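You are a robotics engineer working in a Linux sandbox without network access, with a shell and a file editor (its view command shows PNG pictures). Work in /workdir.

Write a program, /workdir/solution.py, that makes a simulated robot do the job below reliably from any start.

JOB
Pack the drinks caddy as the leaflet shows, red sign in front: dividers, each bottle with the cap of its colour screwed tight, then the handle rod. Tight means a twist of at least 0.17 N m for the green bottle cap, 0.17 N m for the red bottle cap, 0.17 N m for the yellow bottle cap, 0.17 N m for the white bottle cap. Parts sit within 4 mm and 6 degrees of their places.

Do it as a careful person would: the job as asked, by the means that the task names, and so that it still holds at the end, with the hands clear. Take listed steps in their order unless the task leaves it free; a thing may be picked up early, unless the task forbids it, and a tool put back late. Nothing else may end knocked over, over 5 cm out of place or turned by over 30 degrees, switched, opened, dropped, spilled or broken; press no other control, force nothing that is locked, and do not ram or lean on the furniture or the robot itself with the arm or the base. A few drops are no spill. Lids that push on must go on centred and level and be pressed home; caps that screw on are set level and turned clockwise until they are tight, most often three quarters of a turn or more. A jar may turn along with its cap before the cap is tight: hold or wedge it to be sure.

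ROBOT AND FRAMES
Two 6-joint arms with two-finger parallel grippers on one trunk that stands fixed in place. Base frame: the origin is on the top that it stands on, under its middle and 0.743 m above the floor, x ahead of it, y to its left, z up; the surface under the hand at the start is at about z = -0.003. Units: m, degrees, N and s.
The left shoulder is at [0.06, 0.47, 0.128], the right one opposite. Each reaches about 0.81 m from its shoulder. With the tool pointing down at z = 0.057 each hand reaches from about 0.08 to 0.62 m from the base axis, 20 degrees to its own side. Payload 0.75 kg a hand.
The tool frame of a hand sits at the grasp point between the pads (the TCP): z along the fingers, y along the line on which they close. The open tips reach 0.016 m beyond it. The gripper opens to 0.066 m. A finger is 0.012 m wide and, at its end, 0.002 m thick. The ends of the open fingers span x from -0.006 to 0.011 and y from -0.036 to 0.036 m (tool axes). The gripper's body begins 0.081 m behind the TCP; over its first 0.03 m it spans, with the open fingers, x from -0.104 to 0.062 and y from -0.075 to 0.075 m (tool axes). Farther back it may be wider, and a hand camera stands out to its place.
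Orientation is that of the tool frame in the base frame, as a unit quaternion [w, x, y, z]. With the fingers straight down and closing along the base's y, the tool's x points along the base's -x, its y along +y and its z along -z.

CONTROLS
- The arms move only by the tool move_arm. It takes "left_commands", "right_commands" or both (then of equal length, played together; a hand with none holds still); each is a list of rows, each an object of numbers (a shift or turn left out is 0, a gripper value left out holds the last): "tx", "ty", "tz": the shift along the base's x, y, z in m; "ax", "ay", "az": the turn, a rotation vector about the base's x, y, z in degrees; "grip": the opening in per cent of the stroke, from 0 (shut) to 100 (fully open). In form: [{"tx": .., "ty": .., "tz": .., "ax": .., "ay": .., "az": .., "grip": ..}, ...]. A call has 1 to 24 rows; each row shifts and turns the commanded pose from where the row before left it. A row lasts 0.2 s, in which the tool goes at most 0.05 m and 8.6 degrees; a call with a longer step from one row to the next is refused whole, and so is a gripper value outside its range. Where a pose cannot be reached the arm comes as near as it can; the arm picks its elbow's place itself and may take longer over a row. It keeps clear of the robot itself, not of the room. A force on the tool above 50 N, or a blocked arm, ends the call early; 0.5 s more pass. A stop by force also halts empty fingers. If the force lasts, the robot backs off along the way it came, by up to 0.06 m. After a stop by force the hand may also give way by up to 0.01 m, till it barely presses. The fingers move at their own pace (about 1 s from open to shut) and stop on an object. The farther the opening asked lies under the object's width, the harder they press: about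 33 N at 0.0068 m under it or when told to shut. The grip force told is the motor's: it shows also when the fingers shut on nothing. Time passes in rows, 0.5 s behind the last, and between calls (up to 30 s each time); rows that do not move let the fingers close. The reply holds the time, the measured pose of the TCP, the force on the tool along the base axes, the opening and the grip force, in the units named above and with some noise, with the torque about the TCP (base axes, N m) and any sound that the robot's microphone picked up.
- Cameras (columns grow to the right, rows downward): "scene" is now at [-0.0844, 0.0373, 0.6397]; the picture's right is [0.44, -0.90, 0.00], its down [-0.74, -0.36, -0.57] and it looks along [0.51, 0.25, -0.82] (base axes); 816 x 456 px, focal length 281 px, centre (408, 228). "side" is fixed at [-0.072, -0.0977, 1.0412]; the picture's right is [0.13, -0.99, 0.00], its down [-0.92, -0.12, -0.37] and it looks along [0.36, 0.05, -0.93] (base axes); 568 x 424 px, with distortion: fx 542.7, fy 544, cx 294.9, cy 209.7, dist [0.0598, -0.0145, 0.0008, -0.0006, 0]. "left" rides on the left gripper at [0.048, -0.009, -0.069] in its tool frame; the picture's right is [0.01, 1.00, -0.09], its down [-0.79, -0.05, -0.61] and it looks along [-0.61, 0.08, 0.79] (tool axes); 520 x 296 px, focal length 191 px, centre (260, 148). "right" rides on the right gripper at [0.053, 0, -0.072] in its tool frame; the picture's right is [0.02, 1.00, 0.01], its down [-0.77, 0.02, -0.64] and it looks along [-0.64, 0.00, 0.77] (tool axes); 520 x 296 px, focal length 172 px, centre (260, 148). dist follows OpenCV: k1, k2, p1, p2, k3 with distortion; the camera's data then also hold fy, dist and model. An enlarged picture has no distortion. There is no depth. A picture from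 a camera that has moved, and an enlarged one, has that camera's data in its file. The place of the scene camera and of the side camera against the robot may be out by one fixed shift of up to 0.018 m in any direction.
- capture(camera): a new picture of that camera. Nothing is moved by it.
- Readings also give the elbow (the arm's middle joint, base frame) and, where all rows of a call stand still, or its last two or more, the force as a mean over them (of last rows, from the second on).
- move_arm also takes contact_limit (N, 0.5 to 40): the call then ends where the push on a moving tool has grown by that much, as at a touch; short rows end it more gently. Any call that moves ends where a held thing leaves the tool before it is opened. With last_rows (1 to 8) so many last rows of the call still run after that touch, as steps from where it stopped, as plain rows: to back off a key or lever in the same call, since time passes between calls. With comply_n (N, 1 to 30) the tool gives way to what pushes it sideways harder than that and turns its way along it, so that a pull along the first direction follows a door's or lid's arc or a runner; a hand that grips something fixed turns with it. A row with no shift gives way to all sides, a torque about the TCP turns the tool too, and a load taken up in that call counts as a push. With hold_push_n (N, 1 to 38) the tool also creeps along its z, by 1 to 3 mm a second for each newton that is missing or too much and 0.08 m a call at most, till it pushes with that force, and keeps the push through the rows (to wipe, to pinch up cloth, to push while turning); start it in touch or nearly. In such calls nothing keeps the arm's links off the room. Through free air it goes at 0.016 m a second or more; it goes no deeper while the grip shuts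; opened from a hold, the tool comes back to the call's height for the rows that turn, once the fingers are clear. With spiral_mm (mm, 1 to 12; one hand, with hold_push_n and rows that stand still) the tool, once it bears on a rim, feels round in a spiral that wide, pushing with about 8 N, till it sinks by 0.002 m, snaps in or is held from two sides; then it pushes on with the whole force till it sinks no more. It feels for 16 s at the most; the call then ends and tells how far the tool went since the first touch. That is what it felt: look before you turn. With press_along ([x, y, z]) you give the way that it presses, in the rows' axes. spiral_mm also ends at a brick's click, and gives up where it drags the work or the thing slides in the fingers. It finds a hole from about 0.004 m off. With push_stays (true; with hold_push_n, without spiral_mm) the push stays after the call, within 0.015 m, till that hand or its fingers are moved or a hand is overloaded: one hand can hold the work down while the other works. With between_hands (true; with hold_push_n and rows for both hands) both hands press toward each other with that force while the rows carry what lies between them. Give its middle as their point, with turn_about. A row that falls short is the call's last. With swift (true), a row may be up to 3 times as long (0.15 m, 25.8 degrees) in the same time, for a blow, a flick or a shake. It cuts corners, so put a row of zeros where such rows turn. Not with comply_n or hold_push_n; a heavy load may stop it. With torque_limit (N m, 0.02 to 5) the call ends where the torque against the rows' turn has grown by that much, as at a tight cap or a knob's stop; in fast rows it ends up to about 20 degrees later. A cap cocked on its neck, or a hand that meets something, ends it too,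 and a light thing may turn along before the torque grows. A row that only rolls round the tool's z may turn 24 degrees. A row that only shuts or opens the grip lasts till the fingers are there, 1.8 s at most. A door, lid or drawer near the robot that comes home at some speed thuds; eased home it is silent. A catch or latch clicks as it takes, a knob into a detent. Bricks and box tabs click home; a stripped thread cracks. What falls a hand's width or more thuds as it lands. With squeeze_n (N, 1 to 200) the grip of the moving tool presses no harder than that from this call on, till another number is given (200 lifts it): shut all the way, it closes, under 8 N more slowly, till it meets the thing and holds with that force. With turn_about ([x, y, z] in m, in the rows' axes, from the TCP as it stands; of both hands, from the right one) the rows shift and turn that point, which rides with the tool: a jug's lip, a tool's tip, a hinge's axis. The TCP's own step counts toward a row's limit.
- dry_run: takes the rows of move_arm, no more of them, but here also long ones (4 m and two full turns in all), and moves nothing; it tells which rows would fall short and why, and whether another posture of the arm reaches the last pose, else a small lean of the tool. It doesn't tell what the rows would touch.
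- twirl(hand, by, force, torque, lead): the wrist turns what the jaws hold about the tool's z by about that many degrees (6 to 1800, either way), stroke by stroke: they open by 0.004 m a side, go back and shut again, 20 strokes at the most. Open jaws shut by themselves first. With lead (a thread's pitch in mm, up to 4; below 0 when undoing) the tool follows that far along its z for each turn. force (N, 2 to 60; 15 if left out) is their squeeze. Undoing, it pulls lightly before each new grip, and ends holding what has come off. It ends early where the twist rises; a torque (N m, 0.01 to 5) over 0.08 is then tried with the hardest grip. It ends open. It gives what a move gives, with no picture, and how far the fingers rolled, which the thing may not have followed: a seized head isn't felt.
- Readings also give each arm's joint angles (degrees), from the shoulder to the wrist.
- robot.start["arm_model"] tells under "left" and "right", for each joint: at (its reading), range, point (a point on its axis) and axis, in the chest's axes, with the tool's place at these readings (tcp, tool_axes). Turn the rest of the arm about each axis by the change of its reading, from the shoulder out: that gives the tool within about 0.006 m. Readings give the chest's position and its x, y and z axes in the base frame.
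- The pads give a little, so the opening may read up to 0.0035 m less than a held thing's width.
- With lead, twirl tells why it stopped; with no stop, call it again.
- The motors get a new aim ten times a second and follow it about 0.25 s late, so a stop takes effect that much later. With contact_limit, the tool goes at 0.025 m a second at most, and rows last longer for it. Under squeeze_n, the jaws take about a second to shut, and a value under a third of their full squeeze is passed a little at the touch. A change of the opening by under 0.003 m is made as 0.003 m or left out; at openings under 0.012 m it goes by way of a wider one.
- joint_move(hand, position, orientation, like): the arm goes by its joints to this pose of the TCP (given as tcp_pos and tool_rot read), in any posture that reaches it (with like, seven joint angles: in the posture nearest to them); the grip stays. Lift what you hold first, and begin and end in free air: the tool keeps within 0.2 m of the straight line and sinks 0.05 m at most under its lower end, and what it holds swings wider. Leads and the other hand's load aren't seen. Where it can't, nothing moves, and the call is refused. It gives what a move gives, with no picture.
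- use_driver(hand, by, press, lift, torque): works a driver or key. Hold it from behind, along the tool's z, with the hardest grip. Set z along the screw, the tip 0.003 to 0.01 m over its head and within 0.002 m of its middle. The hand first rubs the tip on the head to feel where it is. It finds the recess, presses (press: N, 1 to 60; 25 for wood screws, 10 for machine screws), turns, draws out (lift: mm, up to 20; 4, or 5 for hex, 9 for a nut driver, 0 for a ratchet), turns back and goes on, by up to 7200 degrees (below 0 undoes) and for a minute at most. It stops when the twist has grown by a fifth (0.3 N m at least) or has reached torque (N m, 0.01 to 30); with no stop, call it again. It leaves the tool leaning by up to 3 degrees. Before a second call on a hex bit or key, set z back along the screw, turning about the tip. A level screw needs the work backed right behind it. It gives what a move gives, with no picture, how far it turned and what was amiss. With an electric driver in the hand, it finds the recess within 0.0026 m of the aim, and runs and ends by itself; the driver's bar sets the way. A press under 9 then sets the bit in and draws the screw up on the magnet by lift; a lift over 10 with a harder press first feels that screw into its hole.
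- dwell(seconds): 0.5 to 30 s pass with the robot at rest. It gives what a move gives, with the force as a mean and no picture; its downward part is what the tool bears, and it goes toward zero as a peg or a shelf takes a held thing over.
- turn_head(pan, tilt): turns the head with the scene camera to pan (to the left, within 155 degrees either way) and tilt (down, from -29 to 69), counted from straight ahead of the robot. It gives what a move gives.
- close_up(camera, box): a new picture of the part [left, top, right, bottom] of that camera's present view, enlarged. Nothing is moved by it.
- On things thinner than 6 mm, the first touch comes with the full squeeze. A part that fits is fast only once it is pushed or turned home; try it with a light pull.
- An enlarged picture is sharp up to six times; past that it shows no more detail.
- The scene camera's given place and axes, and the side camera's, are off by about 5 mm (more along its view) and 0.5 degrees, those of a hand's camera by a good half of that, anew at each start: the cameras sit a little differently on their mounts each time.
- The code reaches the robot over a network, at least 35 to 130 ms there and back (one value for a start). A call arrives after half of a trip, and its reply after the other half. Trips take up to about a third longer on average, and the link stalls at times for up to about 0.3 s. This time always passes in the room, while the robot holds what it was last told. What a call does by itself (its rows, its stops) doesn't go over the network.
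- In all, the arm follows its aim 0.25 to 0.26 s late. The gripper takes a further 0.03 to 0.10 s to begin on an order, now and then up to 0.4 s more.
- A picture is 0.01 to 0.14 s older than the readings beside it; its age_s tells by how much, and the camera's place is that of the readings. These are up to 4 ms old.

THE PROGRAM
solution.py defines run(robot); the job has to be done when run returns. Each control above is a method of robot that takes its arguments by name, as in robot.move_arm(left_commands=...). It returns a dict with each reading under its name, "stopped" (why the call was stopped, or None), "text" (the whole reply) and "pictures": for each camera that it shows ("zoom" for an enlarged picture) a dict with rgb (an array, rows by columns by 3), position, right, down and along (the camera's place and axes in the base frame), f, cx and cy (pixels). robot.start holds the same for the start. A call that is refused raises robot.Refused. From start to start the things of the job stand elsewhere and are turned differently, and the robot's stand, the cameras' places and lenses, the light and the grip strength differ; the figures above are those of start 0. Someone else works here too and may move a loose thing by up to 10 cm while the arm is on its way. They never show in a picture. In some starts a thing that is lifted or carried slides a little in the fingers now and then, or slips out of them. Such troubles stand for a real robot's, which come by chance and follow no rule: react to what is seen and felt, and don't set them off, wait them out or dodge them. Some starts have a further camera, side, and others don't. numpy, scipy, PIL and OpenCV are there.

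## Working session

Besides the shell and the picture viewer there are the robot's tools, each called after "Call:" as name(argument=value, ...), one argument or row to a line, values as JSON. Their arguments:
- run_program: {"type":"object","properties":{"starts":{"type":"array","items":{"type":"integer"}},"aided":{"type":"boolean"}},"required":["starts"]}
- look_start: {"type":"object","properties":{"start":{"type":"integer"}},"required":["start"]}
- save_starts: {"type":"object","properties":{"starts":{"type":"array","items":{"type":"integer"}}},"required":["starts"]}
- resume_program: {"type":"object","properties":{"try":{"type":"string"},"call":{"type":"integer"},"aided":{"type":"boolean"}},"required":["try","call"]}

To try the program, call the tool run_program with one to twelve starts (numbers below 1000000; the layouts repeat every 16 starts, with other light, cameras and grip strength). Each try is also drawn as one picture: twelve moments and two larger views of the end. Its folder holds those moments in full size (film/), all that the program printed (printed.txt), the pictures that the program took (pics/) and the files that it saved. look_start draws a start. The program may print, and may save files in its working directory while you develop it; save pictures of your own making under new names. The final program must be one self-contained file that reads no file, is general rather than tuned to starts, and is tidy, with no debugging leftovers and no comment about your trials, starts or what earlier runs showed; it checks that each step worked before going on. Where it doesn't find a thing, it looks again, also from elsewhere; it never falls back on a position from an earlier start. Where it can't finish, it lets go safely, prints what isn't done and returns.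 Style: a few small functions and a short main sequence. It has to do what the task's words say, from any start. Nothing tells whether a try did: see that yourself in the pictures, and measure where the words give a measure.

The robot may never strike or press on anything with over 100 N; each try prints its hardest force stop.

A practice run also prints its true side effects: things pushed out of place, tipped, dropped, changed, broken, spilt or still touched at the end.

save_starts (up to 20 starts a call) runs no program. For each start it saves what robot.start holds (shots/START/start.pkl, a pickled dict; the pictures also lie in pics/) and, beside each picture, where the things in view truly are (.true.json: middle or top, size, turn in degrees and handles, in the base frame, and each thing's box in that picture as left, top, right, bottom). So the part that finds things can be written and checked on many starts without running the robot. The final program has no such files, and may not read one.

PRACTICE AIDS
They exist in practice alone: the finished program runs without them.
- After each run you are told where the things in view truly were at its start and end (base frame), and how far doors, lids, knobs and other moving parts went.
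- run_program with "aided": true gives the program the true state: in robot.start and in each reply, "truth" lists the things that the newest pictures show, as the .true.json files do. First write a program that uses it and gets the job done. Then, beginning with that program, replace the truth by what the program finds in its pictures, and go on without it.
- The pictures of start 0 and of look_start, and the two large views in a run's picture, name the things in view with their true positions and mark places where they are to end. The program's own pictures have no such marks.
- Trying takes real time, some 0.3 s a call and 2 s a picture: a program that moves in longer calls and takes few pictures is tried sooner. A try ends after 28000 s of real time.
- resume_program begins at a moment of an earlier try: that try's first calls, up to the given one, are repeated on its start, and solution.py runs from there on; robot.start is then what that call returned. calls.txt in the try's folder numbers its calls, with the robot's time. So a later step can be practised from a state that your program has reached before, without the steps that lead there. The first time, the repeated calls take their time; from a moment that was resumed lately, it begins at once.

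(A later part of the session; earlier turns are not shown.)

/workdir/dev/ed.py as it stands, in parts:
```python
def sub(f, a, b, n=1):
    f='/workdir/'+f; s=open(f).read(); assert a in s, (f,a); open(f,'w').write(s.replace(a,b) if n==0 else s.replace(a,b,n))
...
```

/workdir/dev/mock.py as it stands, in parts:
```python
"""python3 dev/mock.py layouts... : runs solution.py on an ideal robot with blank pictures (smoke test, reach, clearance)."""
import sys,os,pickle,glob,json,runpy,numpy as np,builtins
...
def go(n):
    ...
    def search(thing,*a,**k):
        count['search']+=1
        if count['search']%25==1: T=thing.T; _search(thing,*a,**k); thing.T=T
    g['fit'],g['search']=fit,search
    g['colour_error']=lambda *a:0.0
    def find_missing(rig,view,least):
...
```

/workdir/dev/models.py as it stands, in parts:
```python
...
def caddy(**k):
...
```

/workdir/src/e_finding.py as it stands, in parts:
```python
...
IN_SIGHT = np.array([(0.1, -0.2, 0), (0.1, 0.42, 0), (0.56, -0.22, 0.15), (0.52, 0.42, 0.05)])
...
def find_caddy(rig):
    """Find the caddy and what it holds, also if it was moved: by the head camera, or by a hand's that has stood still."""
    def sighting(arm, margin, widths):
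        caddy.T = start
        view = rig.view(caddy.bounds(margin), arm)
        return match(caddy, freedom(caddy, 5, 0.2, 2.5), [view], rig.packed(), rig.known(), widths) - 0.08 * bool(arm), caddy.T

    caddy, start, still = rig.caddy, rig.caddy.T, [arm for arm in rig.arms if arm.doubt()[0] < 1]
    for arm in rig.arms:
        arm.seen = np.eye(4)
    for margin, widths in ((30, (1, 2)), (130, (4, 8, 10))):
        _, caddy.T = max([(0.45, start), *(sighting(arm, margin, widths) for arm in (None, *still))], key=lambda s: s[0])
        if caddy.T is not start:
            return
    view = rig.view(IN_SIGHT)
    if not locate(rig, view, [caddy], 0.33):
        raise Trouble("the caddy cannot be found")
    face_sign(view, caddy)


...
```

```bash
cd /workdir && cat src/h_job.py
```

```text
# ---------------------------------------------------------------- the job

CELLS = {"green": (-30.5, -26.3), "red": (30.5, -26.3), "yellow": (-30.5, 26.3), "white": (30.5, 26.3)}
CAP_WIDTH, CAP_LOOSE, CAP_HOME = 35.0, 115.5, 109.0
SNUG, TIGHT = 0.14, 0.32
STUCK = [pose((0, 0, z * MM)) for z in range(9, 30, 5)]


def in_caddy(rig, point, yaw=0):
    return Placed(rig.caddy.at(point, rot(0, 0, yaw)), rig.caddy)


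def above(place, height, yaw=0):
    return Placed(nudged(place.seat, (0, 0, height), (0, 0, yaw)), place.carrier)


def cell(rig, bottle, yaw=0):
    return in_caddy(rig, (*CELLS[bottle.name.split()[0]], FLOOR), yaw)


def prepare(rig):
    for arm in rig.arms:
        rig.calibrate(arm)
        arm.move(raised(arm.T, 0.04))
        park(rig, arm)
    rig.aim_head(8, 56)
    survey(rig, [rig.caddy])
    gauge(rig)
    with suppress(Trouble):
        survey(rig, rig.parts.values())


def astray(caddy, distance, angle):
    shift, turn = gap(caddy.T, CADDY_SPOT)
    return bool(caddy.carrier) or norm(shift[:2]) > distance * MM or norm(turn) > angle


def turn_to_front(rig, caddy):
    """Stand the caddy where both arms reach it, with its sign to the robot. With bottles in it, it is slid."""
    if not astray(caddy, 10, 3):
        return
    spot, height = Placed(raised(CADDY_SPOT, rig.table)), 40 * (len(rig.packed()) < 4)
    grasps = [(grasp(caddy, (x, 0, HOLE_Z - 11), azimuth, 0), 0) for x in (-POST_X, POST_X) for azimuth in (-90, 90)]
    arms = sorted((arm for arm in rig.arms if not arm.load), key=lambda arm: -choose(rig, [arm], caddy, grasps, [spot], 23)[0])
    arm, _ = pick(rig, arms, caddy, grasps, [spot], 9)
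    for axes in ((0, 0, 1), (1, 1, 1)):
        arm.reach(nudged(arm.T, gap(caddy.T, raised(spot.T, height * MM))[0] * axes), 0.012)
    arm.move(holding(arm, spot, height))
    advance(rig, arm, spot, 15, -6)
    release(arm, wider=26)
    caddy.T = spot.T
    park(rig, arm)
    find_caddy(rig)
    face_sign(rig.view(caddy.bounds(60)), caddy)
    if astray(caddy, 15, 5):
        raise Trouble("the caddy does not face the front")


def insert_divider(rig, divider):
    """The long divider only just fits between the posts: it comes in at an angle and is turned there."""
    long = divider.shape is LONG
    places = [in_caddy(rig, (0, 0, FLOOR + 24 * long), yaw + 90 * (not long)) for yaw in (0, 180)]
    grasps = [(grasp(divider, (x, 0, DIVIDER_TOP - 9), azimuth, tilt), -(0.003 if long else 0.01) * abs(x) - 0.002 * abs(tilt))
              for x in (-30, -24, -18, -13, 13, 18, 24, 30) for azimuth in (0, 180) for tilt in range(-36, 37, 4)]
    arm, place = pick(rig, rig.arms, divider, grasps, places, 5)
    lift(rig, arm)
    mouth = above(place, RIB_TOP * divider.scale * MM - place.seat[2, 3])
    turns = {e: [holding(arm, above(mouth, 0, yaw * e), 40) for yaw in (45, 30, 15)] for e in (-1, 1)}
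    side = max(turns, key=lambda e: min(*clearances(rig, turns[e][0], 5, divider), *(50 * arm.slack(T) for T in turns[e])))
    bring(rig, arm, above(mouth, 0, 45 * side * long), 44)
    for yaw, short in ((30, 38), (21, 32), (12, 26), (3, 21)) if long else ():
        advance(rig, arm, above(mouth, 0, yaw * side), short)
    enter(rig, arm, mouth, (0, 0, 0.7, -0.7, 0, 1.3, -1.3, 0))
    seat(rig, arm, place, 10, (4, 6, 8 if long else 26))
    place.seat[2, 3] = FLOOR * divider.scale * MM
    divider.T, divider.height, divider.aliases = place.T, place.seat[2, 3], STUCK
    if any(offset(rig, arm, divider, place) > (4, 4, 5)):
        raise Trouble(f"the {divider.name} is not down in its slots")


def insert_bottle(rig, bottle):
    """A bottle that the wrist cannot turn to fit its cell in one go is set down on the way."""
    places = [cell(rig, bottle, yaw) for yaw in (0, 180)]
    grasps = [(grasp(bottle, (0, 0, 122), azimuth, tilt), -0.004 * abs(tilt))
              for azimuth in range(0, 360, 15) for tilt in (-45, -30, -15, 0, 15, 30)]
    if not bottle.carrier and choose(rig, [rig.right], bottle, grasps, places, 40)[0] < 0.5:
        spots = [Placed(pose((0.3, -0.25, rig.table), rot(0, 0, yaw))) for yaw in range(0, 360, 60)]
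        arm, spot = pick(rig, [rig.right], bottle, grasps, spots, 26)
        lift(rig, arm)
        set_down(rig, arm, spot)
        bottle.T = spot.T
    arm, place = pick(rig, rig.arms[::-1], bottle, grasps, places, 26)
    recheck(rig, BOTTLE)
    lift(rig, arm)
    mouth = above(place, DIVIDER_TOP * bottle.scale * MM)
    bring(rig, arm, mouth, 30)
    enter(rig, arm, mouth)
    seat(rig, arm, place, 8)
    if any(offset(rig, arm, bottle, place) > (8, 6, 20)):
        raise Trouble(f"the {bottle.name} is not down in its cell")


def set_on(rig, cap):
    bottle = rig.parts[cap.name.replace("cap", "bottle")]
    places = [Placed(bottle.at((0, 0, CAP_LOOSE), rot(0, 0, yaw)), bottle) for yaw in range(0, 360, 15)]
    grasps = [(grasp(cap, (0, 0, 13), azimuth, tilt), -0.006 * abs(tilt))
              for azimuth in range(0, 360, 30) for tilt in (-30, -15, 0, 15, 30)]
    arm, place = pick(rig, rig.arms, cap, grasps, places, CAP_WIDTH)
    lift(rig, arm)
    bring(rig, arm, place, 44)
    advance(rig, arm, place, 27, 15, 0)
    seat(rig, arm, place, 8)
    if any(offset(rig, arm, cap, place) > (6, 7, 90)):
        raise Trouble(f"the {cap.name} does not sit on its bottle")


def twist_grasps(bottle):
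    """Grasps of a bottle by its cap, in the middle of the turn that the caddy's post leaves to the hand."""
    azimuth = -30 * np.sign(bottle.seat[0, 3] * bottle.seat[1, 3]) - heading(bottle.seat)
    return [(grasp(bottle, (0, 0, CAP_HOME + 16), azimuth + half, 0) @ pose((1.5 * MM, 0, 0)), 0) for half in (0, 180)]


def stroke(arm, twists):
    """Turn the held cap clockwise by 40 degrees at most, noting the twists. Returns how far it went, and whether it is tight."""
    turned = 0
    while turned < 40:
        step = min(2.5 if max(twists[-4:]) > SNUG or max(twists[-16:]) > 1.5 * SNUG else 10, 40 - turned)
        twists.append(arm.roll(step))
        turned += step
        if twists[-1] > TIGHT - 0.03 and np.mean([arm.roll(0) for _ in range(3)]) > TIGHT:
            return turned, True
    return turned, False


@contextmanager
def braced(rig):
    """The left hand holds the caddy by a post. It comes in level, with its wrist bent up, to leave room above."""
    arm, caddy = rig.left, rig.caddy
    hold = grasp(caddy, (-POST_X - 1.5, 0, 105), 0, -80)
    gate = raised(along(caddy.T @ hold, -0.09), 0.04)
    for other in rig.arms:
        park(rig, other)
    try:
        arm.swing(gate, -55)
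        reach_round(rig, [arm], caddy, [(hold, 0)], [caddy], 48)
        clasp(arm, caddy, 31)
        arm.bracing = True
        yield
    finally:
        arm.bracing = False
        release(arm)
        arm.reach(gate)
        arm.swing(lookout(rig, arm), 80)
        park(rig, arm)


def screw_tight(rig, cap):
    """The bottle wedges itself in its cell against the twist, and is turned back once the cap is tight."""
    arm, bottle, opening = rig.right, cap.carrier, CAP_WIDTH * cap.scale + 7
    turned, total, tight, twists = 20, 0, False, [0]
    with braced(rig):
        reach_round(rig, [arm], bottle, twist_grasps(bottle), [bottle], opening + 2)
        for _ in range(32):
            arm.roll(-turned)
            clasp(arm, cap, CAP_WIDTH)
            turned, tight = stroke(arm, twists)
            total += turned
            if tight:
                arm.roll(-17)
                break
            arm.grip(opening)
        release(arm, wider=12 if tight else 5)
    place = Placed(bottle.at((0, 0, CAP_HOME)), bottle)
    cap.T, cap.height = place.T, place.seat[2, 3]
    if not tight or total < 450 and offset(rig, arm, cap, place)[1] > 4:
        raise Trouble(f"the {cap.name} is not screwed down")


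def straighten(rig, bottle):
    """Stand a bottle in the middle of its cell. It is lifted just off the floor for that."""
    arm, place = rig.right, cell(rig, bottle, 180 * round(heading(bottle.seat) / 180))
    for tolerance in (2, 2.4, 2.8, 3.2, 3.6):
        if all(offset(rig, arm, bottle, place) < (tolerance, 6, 1.5 * tolerance)):
            return
        pick(rig, [arm], bottle, twist_grasps(bottle), [bottle], CAP_WIDTH, 12)
        try:
            align(rig, arm, above(place, arm.origin.seat[2, 3] - place.seat[2, 3] + 3 * MM))
        finally:
            release(arm, rig.caddy, 14)
    raise Trouble(f"the {bottle.name} stands askew")


def rod_grasps(rod, x):
    return [(grasp(rod, (x, 0, 1), 0, tilt), -0.01 * abs(tilt + 10)) for tilt in range(-30, 21, 10)]


def ring_mouth(rig, x):
    return in_caddy(rig, (x - 4.5 - ROD_END, 0, HOLE_Z))


def hang_in_ring(rig, rod):
    """Feed the rod through the left ring till it balances there."""
    mouth, place, grasps = ring_mouth(rig, -POST_X), in_caddy(rig, (-POST_X, 0, HOLE_Z)), rod_grasps(rod, -24)
    if not rod.carrier:
        roll = np.degrees(np.arcsin(rod.T[2, 1]))
        rod.T = max((rod.T @ pose(R=rot(-roll, 0, 0) @ rot(0, 0, yaw)) for yaw in (0, 180)),
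                    key=lambda T: sum(ease(rig, rig.left, T @ hold, 28, rod) for hold, _ in grasps))
    arm, _ = pick(rig, [rig.left], rod, grasps, [place], 14)
    lift(rig, arm)
    bring(rig, arm, mouth, 40)
    try:
        enter(rig, arm, mouth)
        if not all(goes_in(rig, arm, place, short) for short in (62, 42, 21, 0)):
            raise Trouble("the rod sticks in its ring")
    except Trouble:
        withdraw(arm, mouth, 30)
        raise
    release(arm, rig.caddy)


def insert_rod(rig, rod):
    """Once the rod hangs in one ring, it is taken between the posts and fed through the other."""
    if rod.carrier is not rig.caddy:
        hang_in_ring(rig, rod)
    mouth, place = ring_mouth(rig, POST_X), in_caddy(rig, (0, 0, HOLE_Z - 1))
    arm, _ = pick(rig, rig.arms, rod, rod_grasps(rod, 33), [place], 14)
    try:
        advance(rig, arm, mouth, 28)
        enter(rig, arm, mouth)
        align(rig, arm, place)
    finally:
        release(arm, rig.caddy)
    if offset(rig, arm, rod, place)[0] > 2.5:
        raise Trouble("the rod is not centred")


STEPS = [(turn_to_front, "caddy"), (insert_divider, "long divider"), (insert_divider, "short divider"),
         *((step, f"{colour} {kind}") for step, kind in ((insert_bottle, "bottle"), (set_on, "cap"),
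                                                         (screw_tight, "cap"), (straighten, "bottle")) for colour in CELLS),
         (insert_rod, "rod")]


def recover(rig):
    """Draw the hands back, with what they still hold, and find the caddy again."""
    for arm in rig.arms:
        if arm.load and arm.opening < 1:
            arm.load.known = False
            release(arm)
        if arm.load:
            arm.reach(raised(arm.T, 0.02))
        elif not arm.wide_open():
            release(arm, wider=6)
            park(rig, arm)
    if rig.caddy.known and not rig.caddy.carrier:
        find_caddy(rig)


def attempt(rig, step, part, tries=5):
    rig.behind = CELLS.get(part.name.split()[0], (0, 0))[1] > 0 and step is not screw_tight
    for n in range(tries):
        try:
            if n:
                recover(rig)
            survey(rig, [rig.caddy, part])
            if astray(rig.caddy, 25, 10) and rig.rod.carrier is not rig.caddy:
                turn_to_front(rig, rig.caddy)
            return step(rig, part)
        except (Trouble, rig.robot.Refused) as trouble:
            print(f"Trouble: {trouble}.")
    raise Trouble(f"giving up on the {part.name}")


def clear_hands(rig):
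    """Put back what is still held, and take both hands aside."""
    for arm in rig.arms:
        with suppress(Trouble, rig.robot.Refused):
            if arm.load:
                set_down(rig, arm, arm.origin)
            elif not arm.wide_open():
                release(arm, wider=6)
            park(rig, arm)


def run(robot):
    rig, steps = Rig(robot), list(STEPS)
    try:
        prepare(rig)
        while steps:
            step, name = steps[0]
            attempt(rig, step, rig.parts[name])
            del steps[0]
    except (Trouble, robot.Refused) as trouble:
        print(f"Stopped: {trouble}. Not done:", ", ".join(f"{step.__name__.replace('_', ' ')} ({name})" for step, name in steps))
    clear_hands(rig)
```

```bash
cd /workdir && python3 - <<'E'
exec(open('/workdir/dev/ed.py').read())
sub(E,'''        _, caddy.T = max([(0.45, start), *(sighting(arm, margin, widths) for arm in (None, *still))], key=lambda s: s[0])
        if caddy.T is not start:
            return
    view = rig.view(IN_SIGHT)''','''        share, caddy.T = max((sighting(arm, margin, widths) for arm in (None, *still)), key=lambda s: s[0])
        if share > 0.45:
            return
    caddy.T, view = start, rig.view(IN_SIGHT)''')
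s=open('dev/mock.py').read()
s=s.replace("T=thing.T; _search(thing,*a,**k); thing.T=T\n","T=thing.T; _search(thing,*a,**k); thing.T=T\n        return np.zeros(6)\n")
open('dev/mock.py','w').write(s)
E
cat dev/ed.py dev/build.sh; dev/build.sh e10; (OMP_NUM_THREADS=1 python3 dev/mock.py 4 5 2>&1 | tail -8 | cut -c1-900) & (OMP_NUM_THREADS=1 python3 dev/mock.py 6 7 2>&1 | tail -8 | cut -c1-900); wait; grep -h SLOW w/mock/[4-7]/log.txt | head
```

```text
def sub(f, a, b, n=1):
    f='/workdir/'+f; s=open(f).read(); assert a in s, (f,a); open(f,'w').write(s.replace(a,b) if n==0 else s.replace(a,b,n))
def cut(f, a, b, new):
    f='/workdir/'+f; s=open(f).read(); i=s.index(a); j=s.index(b,i) if b else len(s); open(f,'w').write(s[:i]+new+s[j:])
A,B,C,D,E,F,G,H=['src/'+n+'.py' for n in 'a_geometry b_shapes c_vision d_arm e_finding f_planning g_handling h_job'.split()]
#!/bin/bash
# build.sh [experiment [checkpoint file]]
cd /workdir
if [ -z "$1" ]; then cat src/*.py > solution.py; else cat src/*.py dev/hook.py dev/$1.py > solution.py; fi
if [ -n "$2" ]; then echo "CP = '$(cat $2)'" >> solution.py; echo "FROM = ${3:-$(basename $2 .txt | cut -c4-)}" >> solution.py; fi
python3 -m py_compile solution.py
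4 calls 1025 {('right', None, 'yellow cap'): (2.3, 716)} []
5 calls 946 {('right', None, 'yellow cap'): (1.7, 636)} []
6 calls 1025 {('right', 'slack'): (-0.17, 250, '[  1.   -32.62  71.24  48.04]', '[0.54 0.01 0.18]'), ('right', None, 'yellow cap'): (3.3, 679)} []
7 calls 988 {('right', None, 'yellow cap'): (2.9, 637)} []
```

Call:
run_program(
  starts=[4,5,6,7],
  aided=true,
)

```text
start 4: the program ran to its end; ended at 1939 s after 1925 calls; force stops 0; side effects: none; picture: runs/034_start4/film.png
truly, at the start (base frame, m): drinks caddy middle [0.233, -0.001, 0.087], turned -91.0 degrees; long pale divider middle [0.252, 0.296, 0.036], turned -174.0 degrees; short dark divider middle [0.258, 0.23, 0.036], turned 99.0 degrees; cane juice bottle middle [0.393, -0.082, 0.058], turned 5.0 degrees; rose drink bottle middle [0.454, -0.054, 0.058], turned 38.0 degrees; turmeric drink bottle middle [0.484, 0.011, 0.058], turned -94.0 degrees; coconut milk bottle middle [0.389, 0.022, 0.058], turned -129.0 degrees; handle rod middle [0.221, 0.353, 0.019], turned -6.0 degrees; green bottle cap middle [0.201, 0.137, 0.013], turned -11.0 degrees; red bottle cap middle [0.33, 0.201, 0.013], turned -7.0 degrees; yellow bottle cap middle [0.29, 0.168, 0.013], turned -68.0 degrees; white bottle cap middle [0.248, 0.151, 0.013], turned 42.0 degrees; divider board middle [0.255, 0.263, 0.008], turned 6.0 degrees; bottle tray middle [0.425, -0.018, 0.002], turned -85.0 degrees; packed snack box middle [0.616, 0.276, 0.228], turned -68.0 degrees; packed snack box middle [0.627, 0.278, 0.17], turned -71.0 degrees
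truly, at the end (base frame, m): drinks caddy middle [0.188, -0.044, 0.087], turned -92.0 degrees; long pale divider middle [0.187, -0.044, 0.033], turned 88.0 degrees; short dark divider middle [0.187, -0.044, 0.033], turned -2.0 degrees; cane juice bottle middle [0.165, -0.016, 0.06], turned 89.0 degrees; rose drink bottle middle [0.163, -0.071, 0.06], turned -92.0 degrees; turmeric drink bottle middle [0.214, -0.016, 0.06], turned -93.0 degrees; coconut milk bottle middle [0.212, -0.071, 0.06], turned 88.0 degrees; handle rod middle [0.188, -0.045, 0.161], turned 88.0 degrees; green bottle cap middle [0.165, -0.016, 0.113], turned 89.0 degrees; red bottle cap middle [0.163, -0.071, 0.113], turned -165.0 degrees; yellow bottle cap middle [0.214, -0.016, 0.113], turned 26.0 degrees; white bottle cap middle [0.212, -0.071, 0.113], turned -79.0 degrees; divider board middle [0.254, 0.267, 0.008], turned 6.0 degrees

start 5: the program ran to its end; ended at 2026 s after 1925 calls; force stops 0; side effects: none; picture: runs/034_start5/film.png
truly, at the start (base frame, m): drinks caddy middle [0.208, -0.042, 0.082], turned -23.0 degrees; long pale divider middle [0.24, 0.285, 0.032], turned -172.0 degrees; short dark divider middle [0.255, 0.202, 0.032], turned 141.0 degrees; cane juice bottle middle [0.362, 0.011, 0.054], turned -91.0 degrees; rose drink bottle middle [0.373, -0.065, 0.054], turned -62.0 degrees; turmeric drink bottle middle [0.438, -0.001, 0.054], turned -149.0 degrees; coconut milk bottle middle [0.455, -0.089, 0.054], turned -1.0 degrees; handle rod middle [0.257, 0.332, 0.018], turned 179.0 degrees; green bottle cap middle [0.226, 0.156, 0.01], turned 124.0 degrees; red bottle cap middle [0.322, 0.122, 0.01], turned 93.0 degrees; yellow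 bottle cap middle [0.173, 0.135, 0.01], turned -76.0 degrees; white bottle cap middle [0.277, 0.117, 0.01], turned 100.0 degrees; divider board middle [0.256, 0.235, 0.004], turned -1.0 degrees; bottle tray middle [0.403, -0.032, -0.001], turned -91.0 degrees; packed snack box middle [0.591, 0.257, 0.219], turned -85.0 degrees; packed snack box middle [0.601, 0.255, 0.165], turned -88.0 degrees
truly, at the end (base frame, m): drinks caddy middle [0.202, -0.043, 0.082], turned -93.0 degrees; long pale divider middle [0.203, -0.044, 0.029], turned 87.0 degrees; short dark divider middle [0.202, -0.044, 0.029], turned -3.0 degrees; cane juice bottle middle [0.182, -0.015, 0.056], turned -91.0 degrees; rose drink bottle middle [0.176, -0.072, 0.056], turned 87.0 degrees; turmeric drink bottle middle [0.228, -0.017, 0.056], turned -94.0 degrees; coconut milk bottle middle [0.225, -0.074, 0.056], turned -92.0 degrees; handle rod middle [0.202, -0.043, 0.156], turned -93.0 degrees; green bottle cap middle [0.182, -0.015, 0.111], turned 125.0 degrees; red bottle cap middle [0.176, -0.072, 0.108], turned 76.0 degrees; yellow bottle cap middle [0.228, -0.017, 0.113], turned -88.0 degrees; white bottle cap middle [0.225, -0.074, 0.108], turned -108.0 degrees; divider board middle [0.255, 0.235, 0.004], turned -1.0 degrees

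start 6: the program ran to its end; ended at 2009 s after 1885 calls; force stops 0; side effects: none; picture: runs/034_start6/film.png
truly, at the start (base frame, m): drinks caddy middle [0.229, -0.027, 0.093], turned 142.0 degrees; long pale divider middle [0.324, 0.283, 0.038], turned 40.0 degrees; short dark divider middle [0.31, 0.208, 0.038], turned 179.0 degrees; cane juice bottle middle [0.417, -0.087, 0.062], turned 93.0 degrees; rose drink bottle middle [0.487, 0.006, 0.062], turned -83.0 degrees; turmeric drink bottle middle [0.429, -0.008, 0.062], turned 89.0 degrees; coconut milk bottle middle [0.483, -0.078, 0.062], turned -154.0 degrees; handle rod middle [0.311, 0.351, 0.022], turned 179.0 degrees; green bottle cap middle [0.216, 0.149, 0.013], turned -88.0 degrees; red bottle cap middle [0.27, 0.148, 0.013], turned 130.0 degrees; yellow bottle cap middle [0.394, 0.112, 0.013], turned 39.0 degrees; white bottle cap middle [0.341, 0.147, 0.013], turned -55.0 degrees; divider board middle [0.31, 0.244, 0.007], turned -1.0 degrees; packed snack box middle [0.639, 0.24, 0.218], turned -87.0 degrees; bottle tray middle [0.455, -0.045, 0.001], turned -87.0 degrees; packed snack box middle [0.649, 0.238, 0.166], turned -90.0 degrees
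truly, at the end (base frame, m): drinks caddy middle [0.183, -0.04, 0.093], turned -88.0 degrees; long pale divider middle [0.183, -0.039, 0.035], turned 92.0 degrees; short dark divider middle [0.183, -0.04, 0.035], turned -178.0 degrees; cane juice bottle middle [0.156, -0.01, 0.064], turned 91.0 degrees; rose drink bottle middle [0.158, -0.071, 0.064], turned 93.0 degrees; turmeric drink bottle middle [0.208, -0.007, 0.064], turned 93.0 degrees; coconut milk bottle middle [0.212, -0.07, 0.064], turned 90.0 degrees; handle rod middle [0.183, -0.04, 0.174], turned 92.0 degrees; green bottle cap middle [0.156, -0.01, 0.122], turned 3.0 degrees; red bottle cap middle [0.158, -0.071, 0.122], turned -105.0 degrees; yellow bottle cap middle [0.208, -0.007, 0.122], turned 130.0 degrees; white bottle cap middle [0.212, -0.07, 0.122], turned 125.0 degrees; divider board middle [0.31, 0.247, 0.007], turned -1.0 degrees

start 7: the program ran to its end; ended at 1515 s after 1448 calls; force stops 0; side effects: none; picture: runs/034_start7/film.png
truly, at the start (base frame, m): drinks caddy middle [0.163, -0.04, 0.092], turned -57.0 degrees; long pale divider middle [0.249, 0.29, 0.04], turned -180.0 degrees; short dark divider middle [0.25, 0.224, 0.04], turned -180.0 degrees; cane juice bottle middle [0.417, -0.046, 0.064], turned -55.0 degrees; rose drink bottle middle [0.394, -0.103, 0.064], turned -8.0 degrees; turmeric drink bottle middle [0.332, -0.007, 0.064], turned -74.0 degrees; coconut milk bottle middle [0.317, -0.087, 0.064], turned 61.0 degrees; handle rod middle [0.249, 0.357, 0.026], turned -180.0 degrees; green bottle cap middle [0.348, 0.153, 0.018], turned 126.0 degrees; red bottle cap middle [0.297, 0.149, 0.018], turned -78.0 degrees; yellow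 bottle cap middle [0.146, 0.153, 0.018], turned -176.0 degrees; white bottle cap middle [0.221, 0.17, 0.018], turned -70.0 degrees; divider board middle [0.25, 0.257, 0.012], turned 0.0 degrees; packed snack box middle [0.571, 0.265, 0.229], turned -76.0 degrees; packed snack box middle [0.581, 0.265, 0.173], turned -79.0 degrees; bottle tray middle [0.366, -0.061, 0.007], turned -96.0 degrees
truly, at the end (base frame, m): drinks caddy middle [0.196, -0.031, 0.092], turned -89.0 degrees; long pale divider middle [0.196, -0.032, 0.037], turned 91.0 degrees; short dark divider middle [0.196, -0.031, 0.037], turned 2.0 degrees; cane juice bottle middle [0.172, -0.006, 0.065], turned -89.0 degrees; rose drink bottle middle [0.168, -0.065, 0.065], turned -88.0 degrees; turmeric drink bottle middle [0.218, -0.002, 0.065], turned -91.0 degrees; coconut milk bottle middle [0.222, -0.06, 0.065], turned -89.0 degrees; handle rod middle [0.249, 0.358, 0.026], turned -180.0 degrees; green bottle cap middle [0.172, -0.006, 0.119], turned 155.0 degrees; red bottle cap middle [0.168, -0.065, 0.119], turned -74.0 degrees; yellow bottle cap middle [0.218, -0.002, 0.119], turned 97.0 degrees; white bottle cap middle [0.222, -0.06, 0.125], turned 48.0 degrees; divider board middle [0.249, 0.259, 0.012], turned 1.0 degrees; bottle tray middle [0.366, -0.061, 0.007], turned -96.0 degrees
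```

```bash
cd /workdir; cp -r src w/src_034; for s in 4 5 6 7; do echo == $s; grep -nE "^(Trouble|Stopped|Trace|CHECKPOINT|SLOW)" runs/034_start$s/log.txt | cut -c1-110 | awk '{printf "%s | ", $0} END {print ""}' | sed 's/CHECKPOINT/CP/g' | cut -c1-2200; done; cat dev/b.sh; cat dev/e10.py
```

```text
== 4
23:CP 1 54 time 71.4 | 52:CP 2 123 time 129.5 | 70:CP 3 179 time 183.4 | 91:CP 4 246 time 251.7 | 99:Trouble: the fingers missed the red bottle. | 124:CP 5 332 time 345.2 | 152:CP 6 425 time 445.0 | 160:Trouble: the fingers missed the white bottle. | 177:Trouble: stopped in row 5 (right hand): the held thing left the tool; the commanded pose is now the measur | 208:CP 7 563 time 602.1 | 214:Trouble: the green cap is not as expected. | 236:CP 8 627 time 672.5 | 255:CP 9 680 time 727.1 | 274:CP 10 737 time 788.3 | 294:CP 11 791 time 849.4 | 318:CP 12 977 time 1036.5 | 341:CP 13 1168 time 1223.0 | 369:CP 14 1364 time 1418.9 | 394:CP 15 1564 time 1614.7 | 397:CP 16 1566 time 1614.7 | 409:CP 17 1595 time 1645.4 | 421:CP 18 1630 time 1682.2 | 457:CP 19 1741 time 1776.2 | 464:Trouble: the fingers missed the rod. | 526:CP 20 1919 time 1930.2 | 
== 5
23:Trouble: the caddy does not face the front. | 39:CP 1 100 time 133.4 | 67:CP 2 165 time 193.1 | 85:CP 3 226 time 261.8 | 107:CP 4 293 time 335.7 | 113:Trouble: the red bottle is not as expected. | 138:CP 5 374 time 430.3 | 146:Trouble: the fingers missed the yellow bottle. | 168:CP 6 458 time 527.2 | 191:CP 7 523 time 592.0 | 210:CP 8 577 time 654.1 | 229:CP 9 628 time 716.6 | 250:CP 10 688 time 784.1 | 269:CP 11 737 time 840.7 | 287:CP 12 879 time 995.1 | 364:CP 13 1129 time 1241.0 | 382:CP 14 1209 time 1332.8 | 418:CP 15 1422 time 1552.8 | 486:Trouble: the green bottle stands askew. | 512:CP 16 1747 time 1854.4 | 515:CP 17 1749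 time 1854.4 | 527:CP 18 1780 time 1889.2 | 530:CP 19 1782 time 1889.2 | 576:CP 20 1919 time 2016.8 | 
== 6
23:CP 1 60 time 88.5 | 53:CP 2 134 time 154.0 | 74:CP 3 196 time 216.3 | 95:CP 4 265 time 294.3 | 125:CP 5 363 time 401.5 | 146:CP 6 422 time 464.9 | 169:CP 7 484 time 530.3 | 188:CP 8 539 time 592.7 | 207:CP 9 587 time 647.3 | 229:CP 10 646 time 712.1 | 248:CP 11 700 time 775.9 | 272:CP 12 905 time 988.7 | 294:CP 13 1102 time 1189.6 | 309:Trouble: the fingers missed the yellow cap. | 338:Trouble: the yellow cap is not screwed down. | 363:CP 14 1409 time 1525.7 | 374:Trouble: the white bottle is not as expected. | 405:CP 15 1645 time 1782.6 | 408:CP 16 1647 time 1782.6 | 431:CP 17 1714 time 1846.8 | 434:CP 18 1716 time 1846.8 | 446:CP 19 1750 time 1883.9 | 493:CP 20 1879 time 2000.0 | 
== 7
23:CP 1 58 time 76.8 | 55:CP 2 134 time 136.8 | 58:Trouble: the short divider is not as expected. | 78:CP 3 205 time 216.0 | 99:CP 4 269 time 281.8 | 122:CP 5 336 time 345.9 | 143:CP 6 400 time 406.9 | 166:CP 7 464 time 476.3 | 185:CP 8 517 time 537.0 | 204:CP 9 572 time 596.8 | 225:CP 10 628 time 656.4 | 244:CP 11 681 time 713.9 | 267:CP 12 886 time 910.1 | 296:CP 13 1078 time 1092.8 | 324:CP 14 1287 time 1291.3 | 335:Trouble: the white bottle is not as expected. | 347:Trouble: the white bottle is not as expected. | 359:Trouble: the white bottle is not as expected. | 371:Trouble: the white bottle is not as expected. | 383:Trouble: the white bottle is not as expected. | 384:Stopped: giving up on the white cap. Not done: screw tight (white cap), straighten (green bottle), straigh | 
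#!/bin/bash
# b.sh run_dir [from] [to] : compact log
python3 /workdir/dev/brief.py /workdir/runs/$1/log.txt "${@:2}" | sed 's/v[0-9]*:\.[0-9]*\(\/\.[0-9]*\)\?\(![-0-9,]*t[0-9]*\)\? //g; s/r[0-9.-]*:-\?\.[0-9]* //g; s/ALL0\.5[0-9] //g; s/<settle [^>]*> //g; s/ch[lr][01]\.[0-9]* //g; s/<#\([0-9]*\) v[0-9]* caddy [^>]*> /<#\1 fc> /g; s/DONE est \[[^]]*\] true/DONE/; s/ tilt 0 / /' | cut -c1-${W:-700}
trace_calls()
_attempt = attempt
def attempt(rig, step, part, *a):
    t0 = time.time(); _attempt(rig, step, part, *a)
    print('DONE', rel(rig, part), f'{time.time() - t0:.0f}s'); checkpoint(rig, f'{STEPS.index((step, part.name)) + 1}')
_clear = clear_hands
def clear_hands(rig):
    _clear(rig); show('end', rig.view(rig.caddy.bounds(40)), [])
_run = run
@guarded
def run(robot):
    if 'CP' not in globals(): return _run(robot)
    rig = restore(robot, CP)
    for step, name in STEPS[FROM:]: attempt(rig, step, rig.parts[name])
    clear_hands(rig)
```

```bash
cd /workdir && cat dev/hook.py
```

```text
# ---- development only
import pickle, time, os
np.set_printoptions(precision=2, suppress=True, linewidth=170)
_n = [0]
def show(tag, view, bodies, others=()):
    k = 1.5 if view.size[0] < 600 else 1.0
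    im = cv2.resize(view.rgb[:, :, ::-1].copy(), None, fx=k, fy=k, interpolation=cv2.INTER_CUBIC)
    for n, b in enumerate(bodies):
        for p in view.project(b.world(b.shape.points[view.edges(b, [*bodies, *others])])):
            cv2.circle(im, tuple(np.int32(((p + 0.5) * k - 0.5) * 16)), 11, [(255, 0, 0), (0, 255, 0), (255, 0, 255), (255, 255, 0)][n % 4], -1, cv2.LINE_AA, 4)
    _n[0] += 1
    cv2.putText(im, f'{_n[0]} {tag}', (5, 18), 0, 0.6, (0, 255, 255), 2)
    cv2.imwrite(f'v{_n[0]:03d}_{tag}.jpg', im, [cv2.IMWRITE_JPEG_QUALITY, 88])
def G(A, B):
    s, t = gap(A, B); return f'{s*1000} {t}'
def TR(rig): return {t['name']: t for t in rig.state.get('truth', [])}
NAMES = {'caddy': ('drinks caddy', CADDY), 'long divider': ('long pale divider', LONG), 'short divider': ('short dark divider', SHORT), 'rod': ('handle rod', ROD),
         **{f'{c} cap': (f'{c} bottle cap', CAP) for c in ('green', 'red', 'yellow', 'white')},
         **{f'{c} bottle': (f'{n} bottle', BOTTLE) for c, n in (('green', 'cane juice'), ('red', 'rose drink'), ('yellow', 'turmeric drink'), ('white', 'coconut milk'))}}
def true_bodies(truth, s=None):
    T = {t['name']: t for t in truth}; out = {}
    s = s or T['drinks caddy']['size'][2] / 0.1953
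    for n, (tn, sh) in NAMES.items():
        if tn in T:
            t = T[tn]; z = t['centre'][2] if n == 'rod' else t['foot_top_z'][0]
            out[n] = Body(n, sh, pose((*t['centre'][:2], z), rot(0, 0, t['yaw'])), s)
    return out
def rel(rig, b):
    """estimated and true pose of b in the caddy frame (mm, yaw)"""
    T = TR(rig); c = rig.caddy
    e = np.r_[apply(inv(c.T), b.world(b.shape.middle)) * 1000, wrap(heading(b.T) - heading(c.T), 180)]
    t, tc = T.get(NAMES[b.name][0]), T.get('drinks caddy')
    if not t or not tc: return f'est {e}'
    C = pose((*tc['centre'][:2], tc['foot_top_z'][0]), rot(0, 0, tc['yaw']))
    return f"est {e} true {np.r_[apply(inv(C), t['centre']) * 1000, wrap(t['yaw'] - tc['yaw'], 180)]} tilt {t['tilt']}"
def trace_calls():
    g = globals()
    logf = open('log.txt', 'w'); import builtins
    g['say'] = builtins.print
    g['print'] = lambda *a, **k: builtins.print(*a, file=logf, flush=True)
    _locate = g['locate']
    def locate(rig, view, wanted, least):
        t0 = time.time(); T0 = wanted[0].T; was = wanted[0].known; r = _locate(rig, view, wanted, least)
        print('RELOCATE' if was else 'locate', [(p.name, p.known) for p in wanted], r, G(T0, wanted[0].T) if was else '', f'{time.time() - t0:.0f}s'); return r
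    _resolve = g['resolve']
    def resolve(views, body, others):
        T0 = body.T; _resolve(views, body, others)
        if norm(gap(T0, body.T)[0]) > 0.003 or norm(gap(T0, body.T)[1]) > 5: print('ALIAS', body.name, G(T0, body.T))
    g['resolve'] = resolve
    _travel = g['travel']
    def travel(*a):
        t0 = time.process_time(); _travel(*a)
        if time.process_time() - t0 > 8: print(f'SLOW travel {time.process_time() - t0:.0f}')
    g['travel'] = travel
    _settle = Arm.settle
    def settle(self, goal):
        n = self.rig.n; _settle(self, goal); print(f'settle {self.rig.n - n}', np.round(self.miss(goal)[0], 1))
    Arm.settle = settle
    g['locate'] = locate
    _find = g['find_missing']
    def find_missing(rig, view, least):
        _find(rig, view, least); show('find', view, rig.known())
    g['find_missing'] = find_missing
    _view = Rig.view
    def view(self, points, arm=None):
        v = _view(self, points, arm); self.recent = (getattr(self, 'recent', []) + [v])[-2:]; return v
    Rig.view = view
    _call = Rig.call
    def call(self, control, **k):
        self.n = getattr(self, 'n', 0) + 1
        try: r = _call(self, control, **k)
        except Trouble as t: print(f'   #{self.n} STOP'); raise
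        if control == 'close_up': self.shots = getattr(self, 'shots', [])[-3:] + [{**r['pictures']['zoom'], 'rgb': cv2.imencode('.png', np.asarray(r['pictures']['zoom']['rgb'], np.uint8))[1]}]
        if r.get('stopped'): print(f'   #{self.n} STOP', r['stopped'])
        for l in r.get('text', '').splitlines():
            if 'sound' in l or 'heard' in l: print(f'   #{self.n} SOUND', l[:100])
        was = self.__dict__.setdefault('was', {}); now = {t['name']: t for t in r.get('truth') or []}
        for name, (tn, _) in NAMES.items():
            if tn in now:
                v = np.r_[np.array(now[tn]['centre']) * 1000, now[tn]['yaw'] * ('cap' not in name), now[tn]['tilt']]
                held = any(self.parts[name].rides(a) for a in self.arms); d = v - was.get(name, v); d[3] = wrap(d[3])
                moved = norm(d[:3]) > 3.5 or abs(d[3]) > (15 if 'bottle' in name else 2.5) or abs(d[4]) > 2.5
                if moved and not held and (not self.parts[name].carrier or abs(d[4]) > 5): print(f'   #{self.n} MOVED {name}', ' '.join(f'{x:.0f}' for x in d))
                if name == 'caddy': self.just = 'caddy' * bool(moved)
                if moved or held or name not in was or (self.parts[name].carrier and self.__dict__.get('just')): was[name] = v
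        return r
    Rig.call = call
    _look = g['look']
    def look(rig, arm, target, *a, **k):
        T0 = arm.T; t0 = time.time(); rig.recent = []; rig.shots = []; before = snapshot(rig)
        s = _look(rig, arm, target, *a, **k)
        if RECORD: pickle.dump(dict(before=before, after=snapshot(rig), shots=rig.shots, args=(arm.name, target.name, a, k), truth=rig.state.get('truth'), share=s['all']), open(f'k{_n[0] + len(rig.recent):03d}.pkl', 'wb'))
        for v in rig.recent: show(target.name.replace(' ', '_'), v, rig.known())
        print(f'#{rig.n} v{_n[0]} look {arm.name} {target.name} {s[target]:.2f}' + (f' ALL{s["all"]:.2f}' if s['all'] < 0.58 else ''), f'load {s[arm.load]:.2f} {rel(rig, arm.load)}' if arm.load else '', 'corr', G(T0, arm.T), f'{time.time() - t0:.0f}s')
        return s
    g['look'] = look
    _fc = g['find_caddy']
    def find_caddy(rig):
        T0 = rig.caddy.T
        try: _fc(rig)
        finally:
            show('head', rig.recent[-1], rig.known()); t = TR(rig).get('drinks caddy')
            print(f'#{rig.n} v{_n[0]} caddy', rig.caddy.T[:3, 3] * 1000, f'{heading(rig.caddy.T):.1f}', 'moved', G(T0, rig.caddy.T), t and (t['centre'], t['yaw']))
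    g['find_caddy'] = find_caddy
    _choose = g['choose']
    def choose(rig, arms, part, *a):
        t0 = time.time(); r = _choose(rig, arms, part, *a)
        if r[1]: print(f'choose {part.name} {r[0]:.2f} {r[1].name} at', apply(r[2], PINCH) * 1000, 'z', r[2][:3, 2], 'x', (r[3].T @ r[2])[:3, 0], f'{time.time() - t0:.1f}s')
        return r
    g['choose'] = choose
    _move = Arm.move
    def move(self, goal, *a, **k):
        far = norm(gap(self.T, goal)[0]) > 0.008
        _move(self, goal, *a, **k)
        if far and VERBOSE: print(f'   #{self.rig.n} move {self.name}', goal[:3, 3] * 1000, 'left', G(self.T, goal), 'F', self.rig.state[self.name + '_ft_force'])
    Arm.move = move
    _roll = Arm.roll
    def roll(self, a):
        m = _roll(self, a)
        if m > 0.12 or m < -0.12: print(f'   roll {a} {m:.2f}')
        return m
    Arm.roll = roll
    _clasp = g['clasp']
    def clasp(arm, part, width):
        try: _clasp(arm, part, width)
        finally:
            if not part.carrier or part.shape is not CAP or abs(arm.opening / part.scale - 34) > 1.5: print(f'grip {arm.opening / part.scale:.1f}')
    g['clasp'] = clasp
    _feed = Arm.feed
    def feed(self, goal, *a, **k):
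        self.steps = []
        r = _feed(self, goal, *a, **k)
        print(f'   #{self.rig.n} feed', r, ' | '.join(self.steps), 'turn', self.miss(goal)[1]); self.steps = None
        return r
    Arm.feed = feed
    _shift = Arm.shift
    def shift(self, *a, **k):
        _shift(self, *a, **k)
        if getattr(self, 'steps', None) is not None:
            import inspect
            g = inspect.currentframe().f_back.f_locals['goal']; m = self.miss(g)[0]; w = inspect.currentframe().f_back.f_locals['way']
            self.steps.append(f'{m[0]:.1f},{m[1]:.1f},{m[2]:.1f} F{-self.reading("ft_force") @ w:.1f}')
    Arm.shift = shift
VERBOSE = False; RECORD = True

import zlib, base64, traceback
def snapshot(rig):
    st = {k: v for k, v in rig.state.items() if k not in ('pictures', 'truth', 'text')}
    st['pictures'] = {k: {**p, 'rgb': np.zeros_like(p['rgb'])} for k, p in rig.state['pictures'].items()}
    d = dict(state=st, n=rig.n, more=(rig.table, rig.clarity, getattr(rig, 'behind', 0), {k: (p.height, p.aliases) for k, p in rig.parts.items()}), head=rig.head.T, arms=[(a.error, a.camera.seat, a.seen, a.load and a.load.name) for a in rig.arms],
             parts={k: (p.seat, p.scale, p.known, p.carrier and p.carrier.name) for k, p in rig.parts.items()})
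    return base64.b64encode(zlib.compress(pickle.dumps(d))).decode()
def checkpoint(rig, tag):
    open(f'cp_{tag}.txt', 'w').write(snapshot(rig))
    print('CHECKPOINT', tag, rig.n, 'time', rig.state['time_s'])
def restore(robot, text):
    d = pickle.loads(zlib.decompress(base64.b64decode(text)))
    class Rb: start = d['state']
    rig = Rig(Rb); rig.robot = robot; rig.head.T = d['head']; rig.n = d['n']
    who = {**rig.parts, 'left': rig.left, 'right': rig.right, None: None}
    for a, (e, c, s, l) in zip(rig.arms, d['arms']):
        a.error, a.camera.seat, a.seen, a.load = e, c, s, who[l]; a.update()
    for k, (seat, scale, known, carrier) in d['parts'].items():
        p = rig.parts[k]; p.seat, p.scale, p.known, p.carrier = seat, scale, known, who[carrier]
    if 'more' in d:
        rig.table, rig.clarity, rig.behind, m = d['more']
        for k, p in rig.parts.items(): p.height, p.aliases = m[k]
    else:
        rig.table = rig.caddy.T[2, 3] * (not rig.caddy.carrier)
        for p in rig.parts.values():
            if p.carrier in rig.parts.values() and p.shape is not ROD: p.aliases, p.height = (), p.seat[2, 3] if p.shape is CAP else FLOOR * p.scale * MM
    return rig
def guarded(f):
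    def run(robot):
        try: f(robot)
        except Exception:
            print(traceback.format_exc()); say(traceback.format_exc()[-300:])
    return run
```

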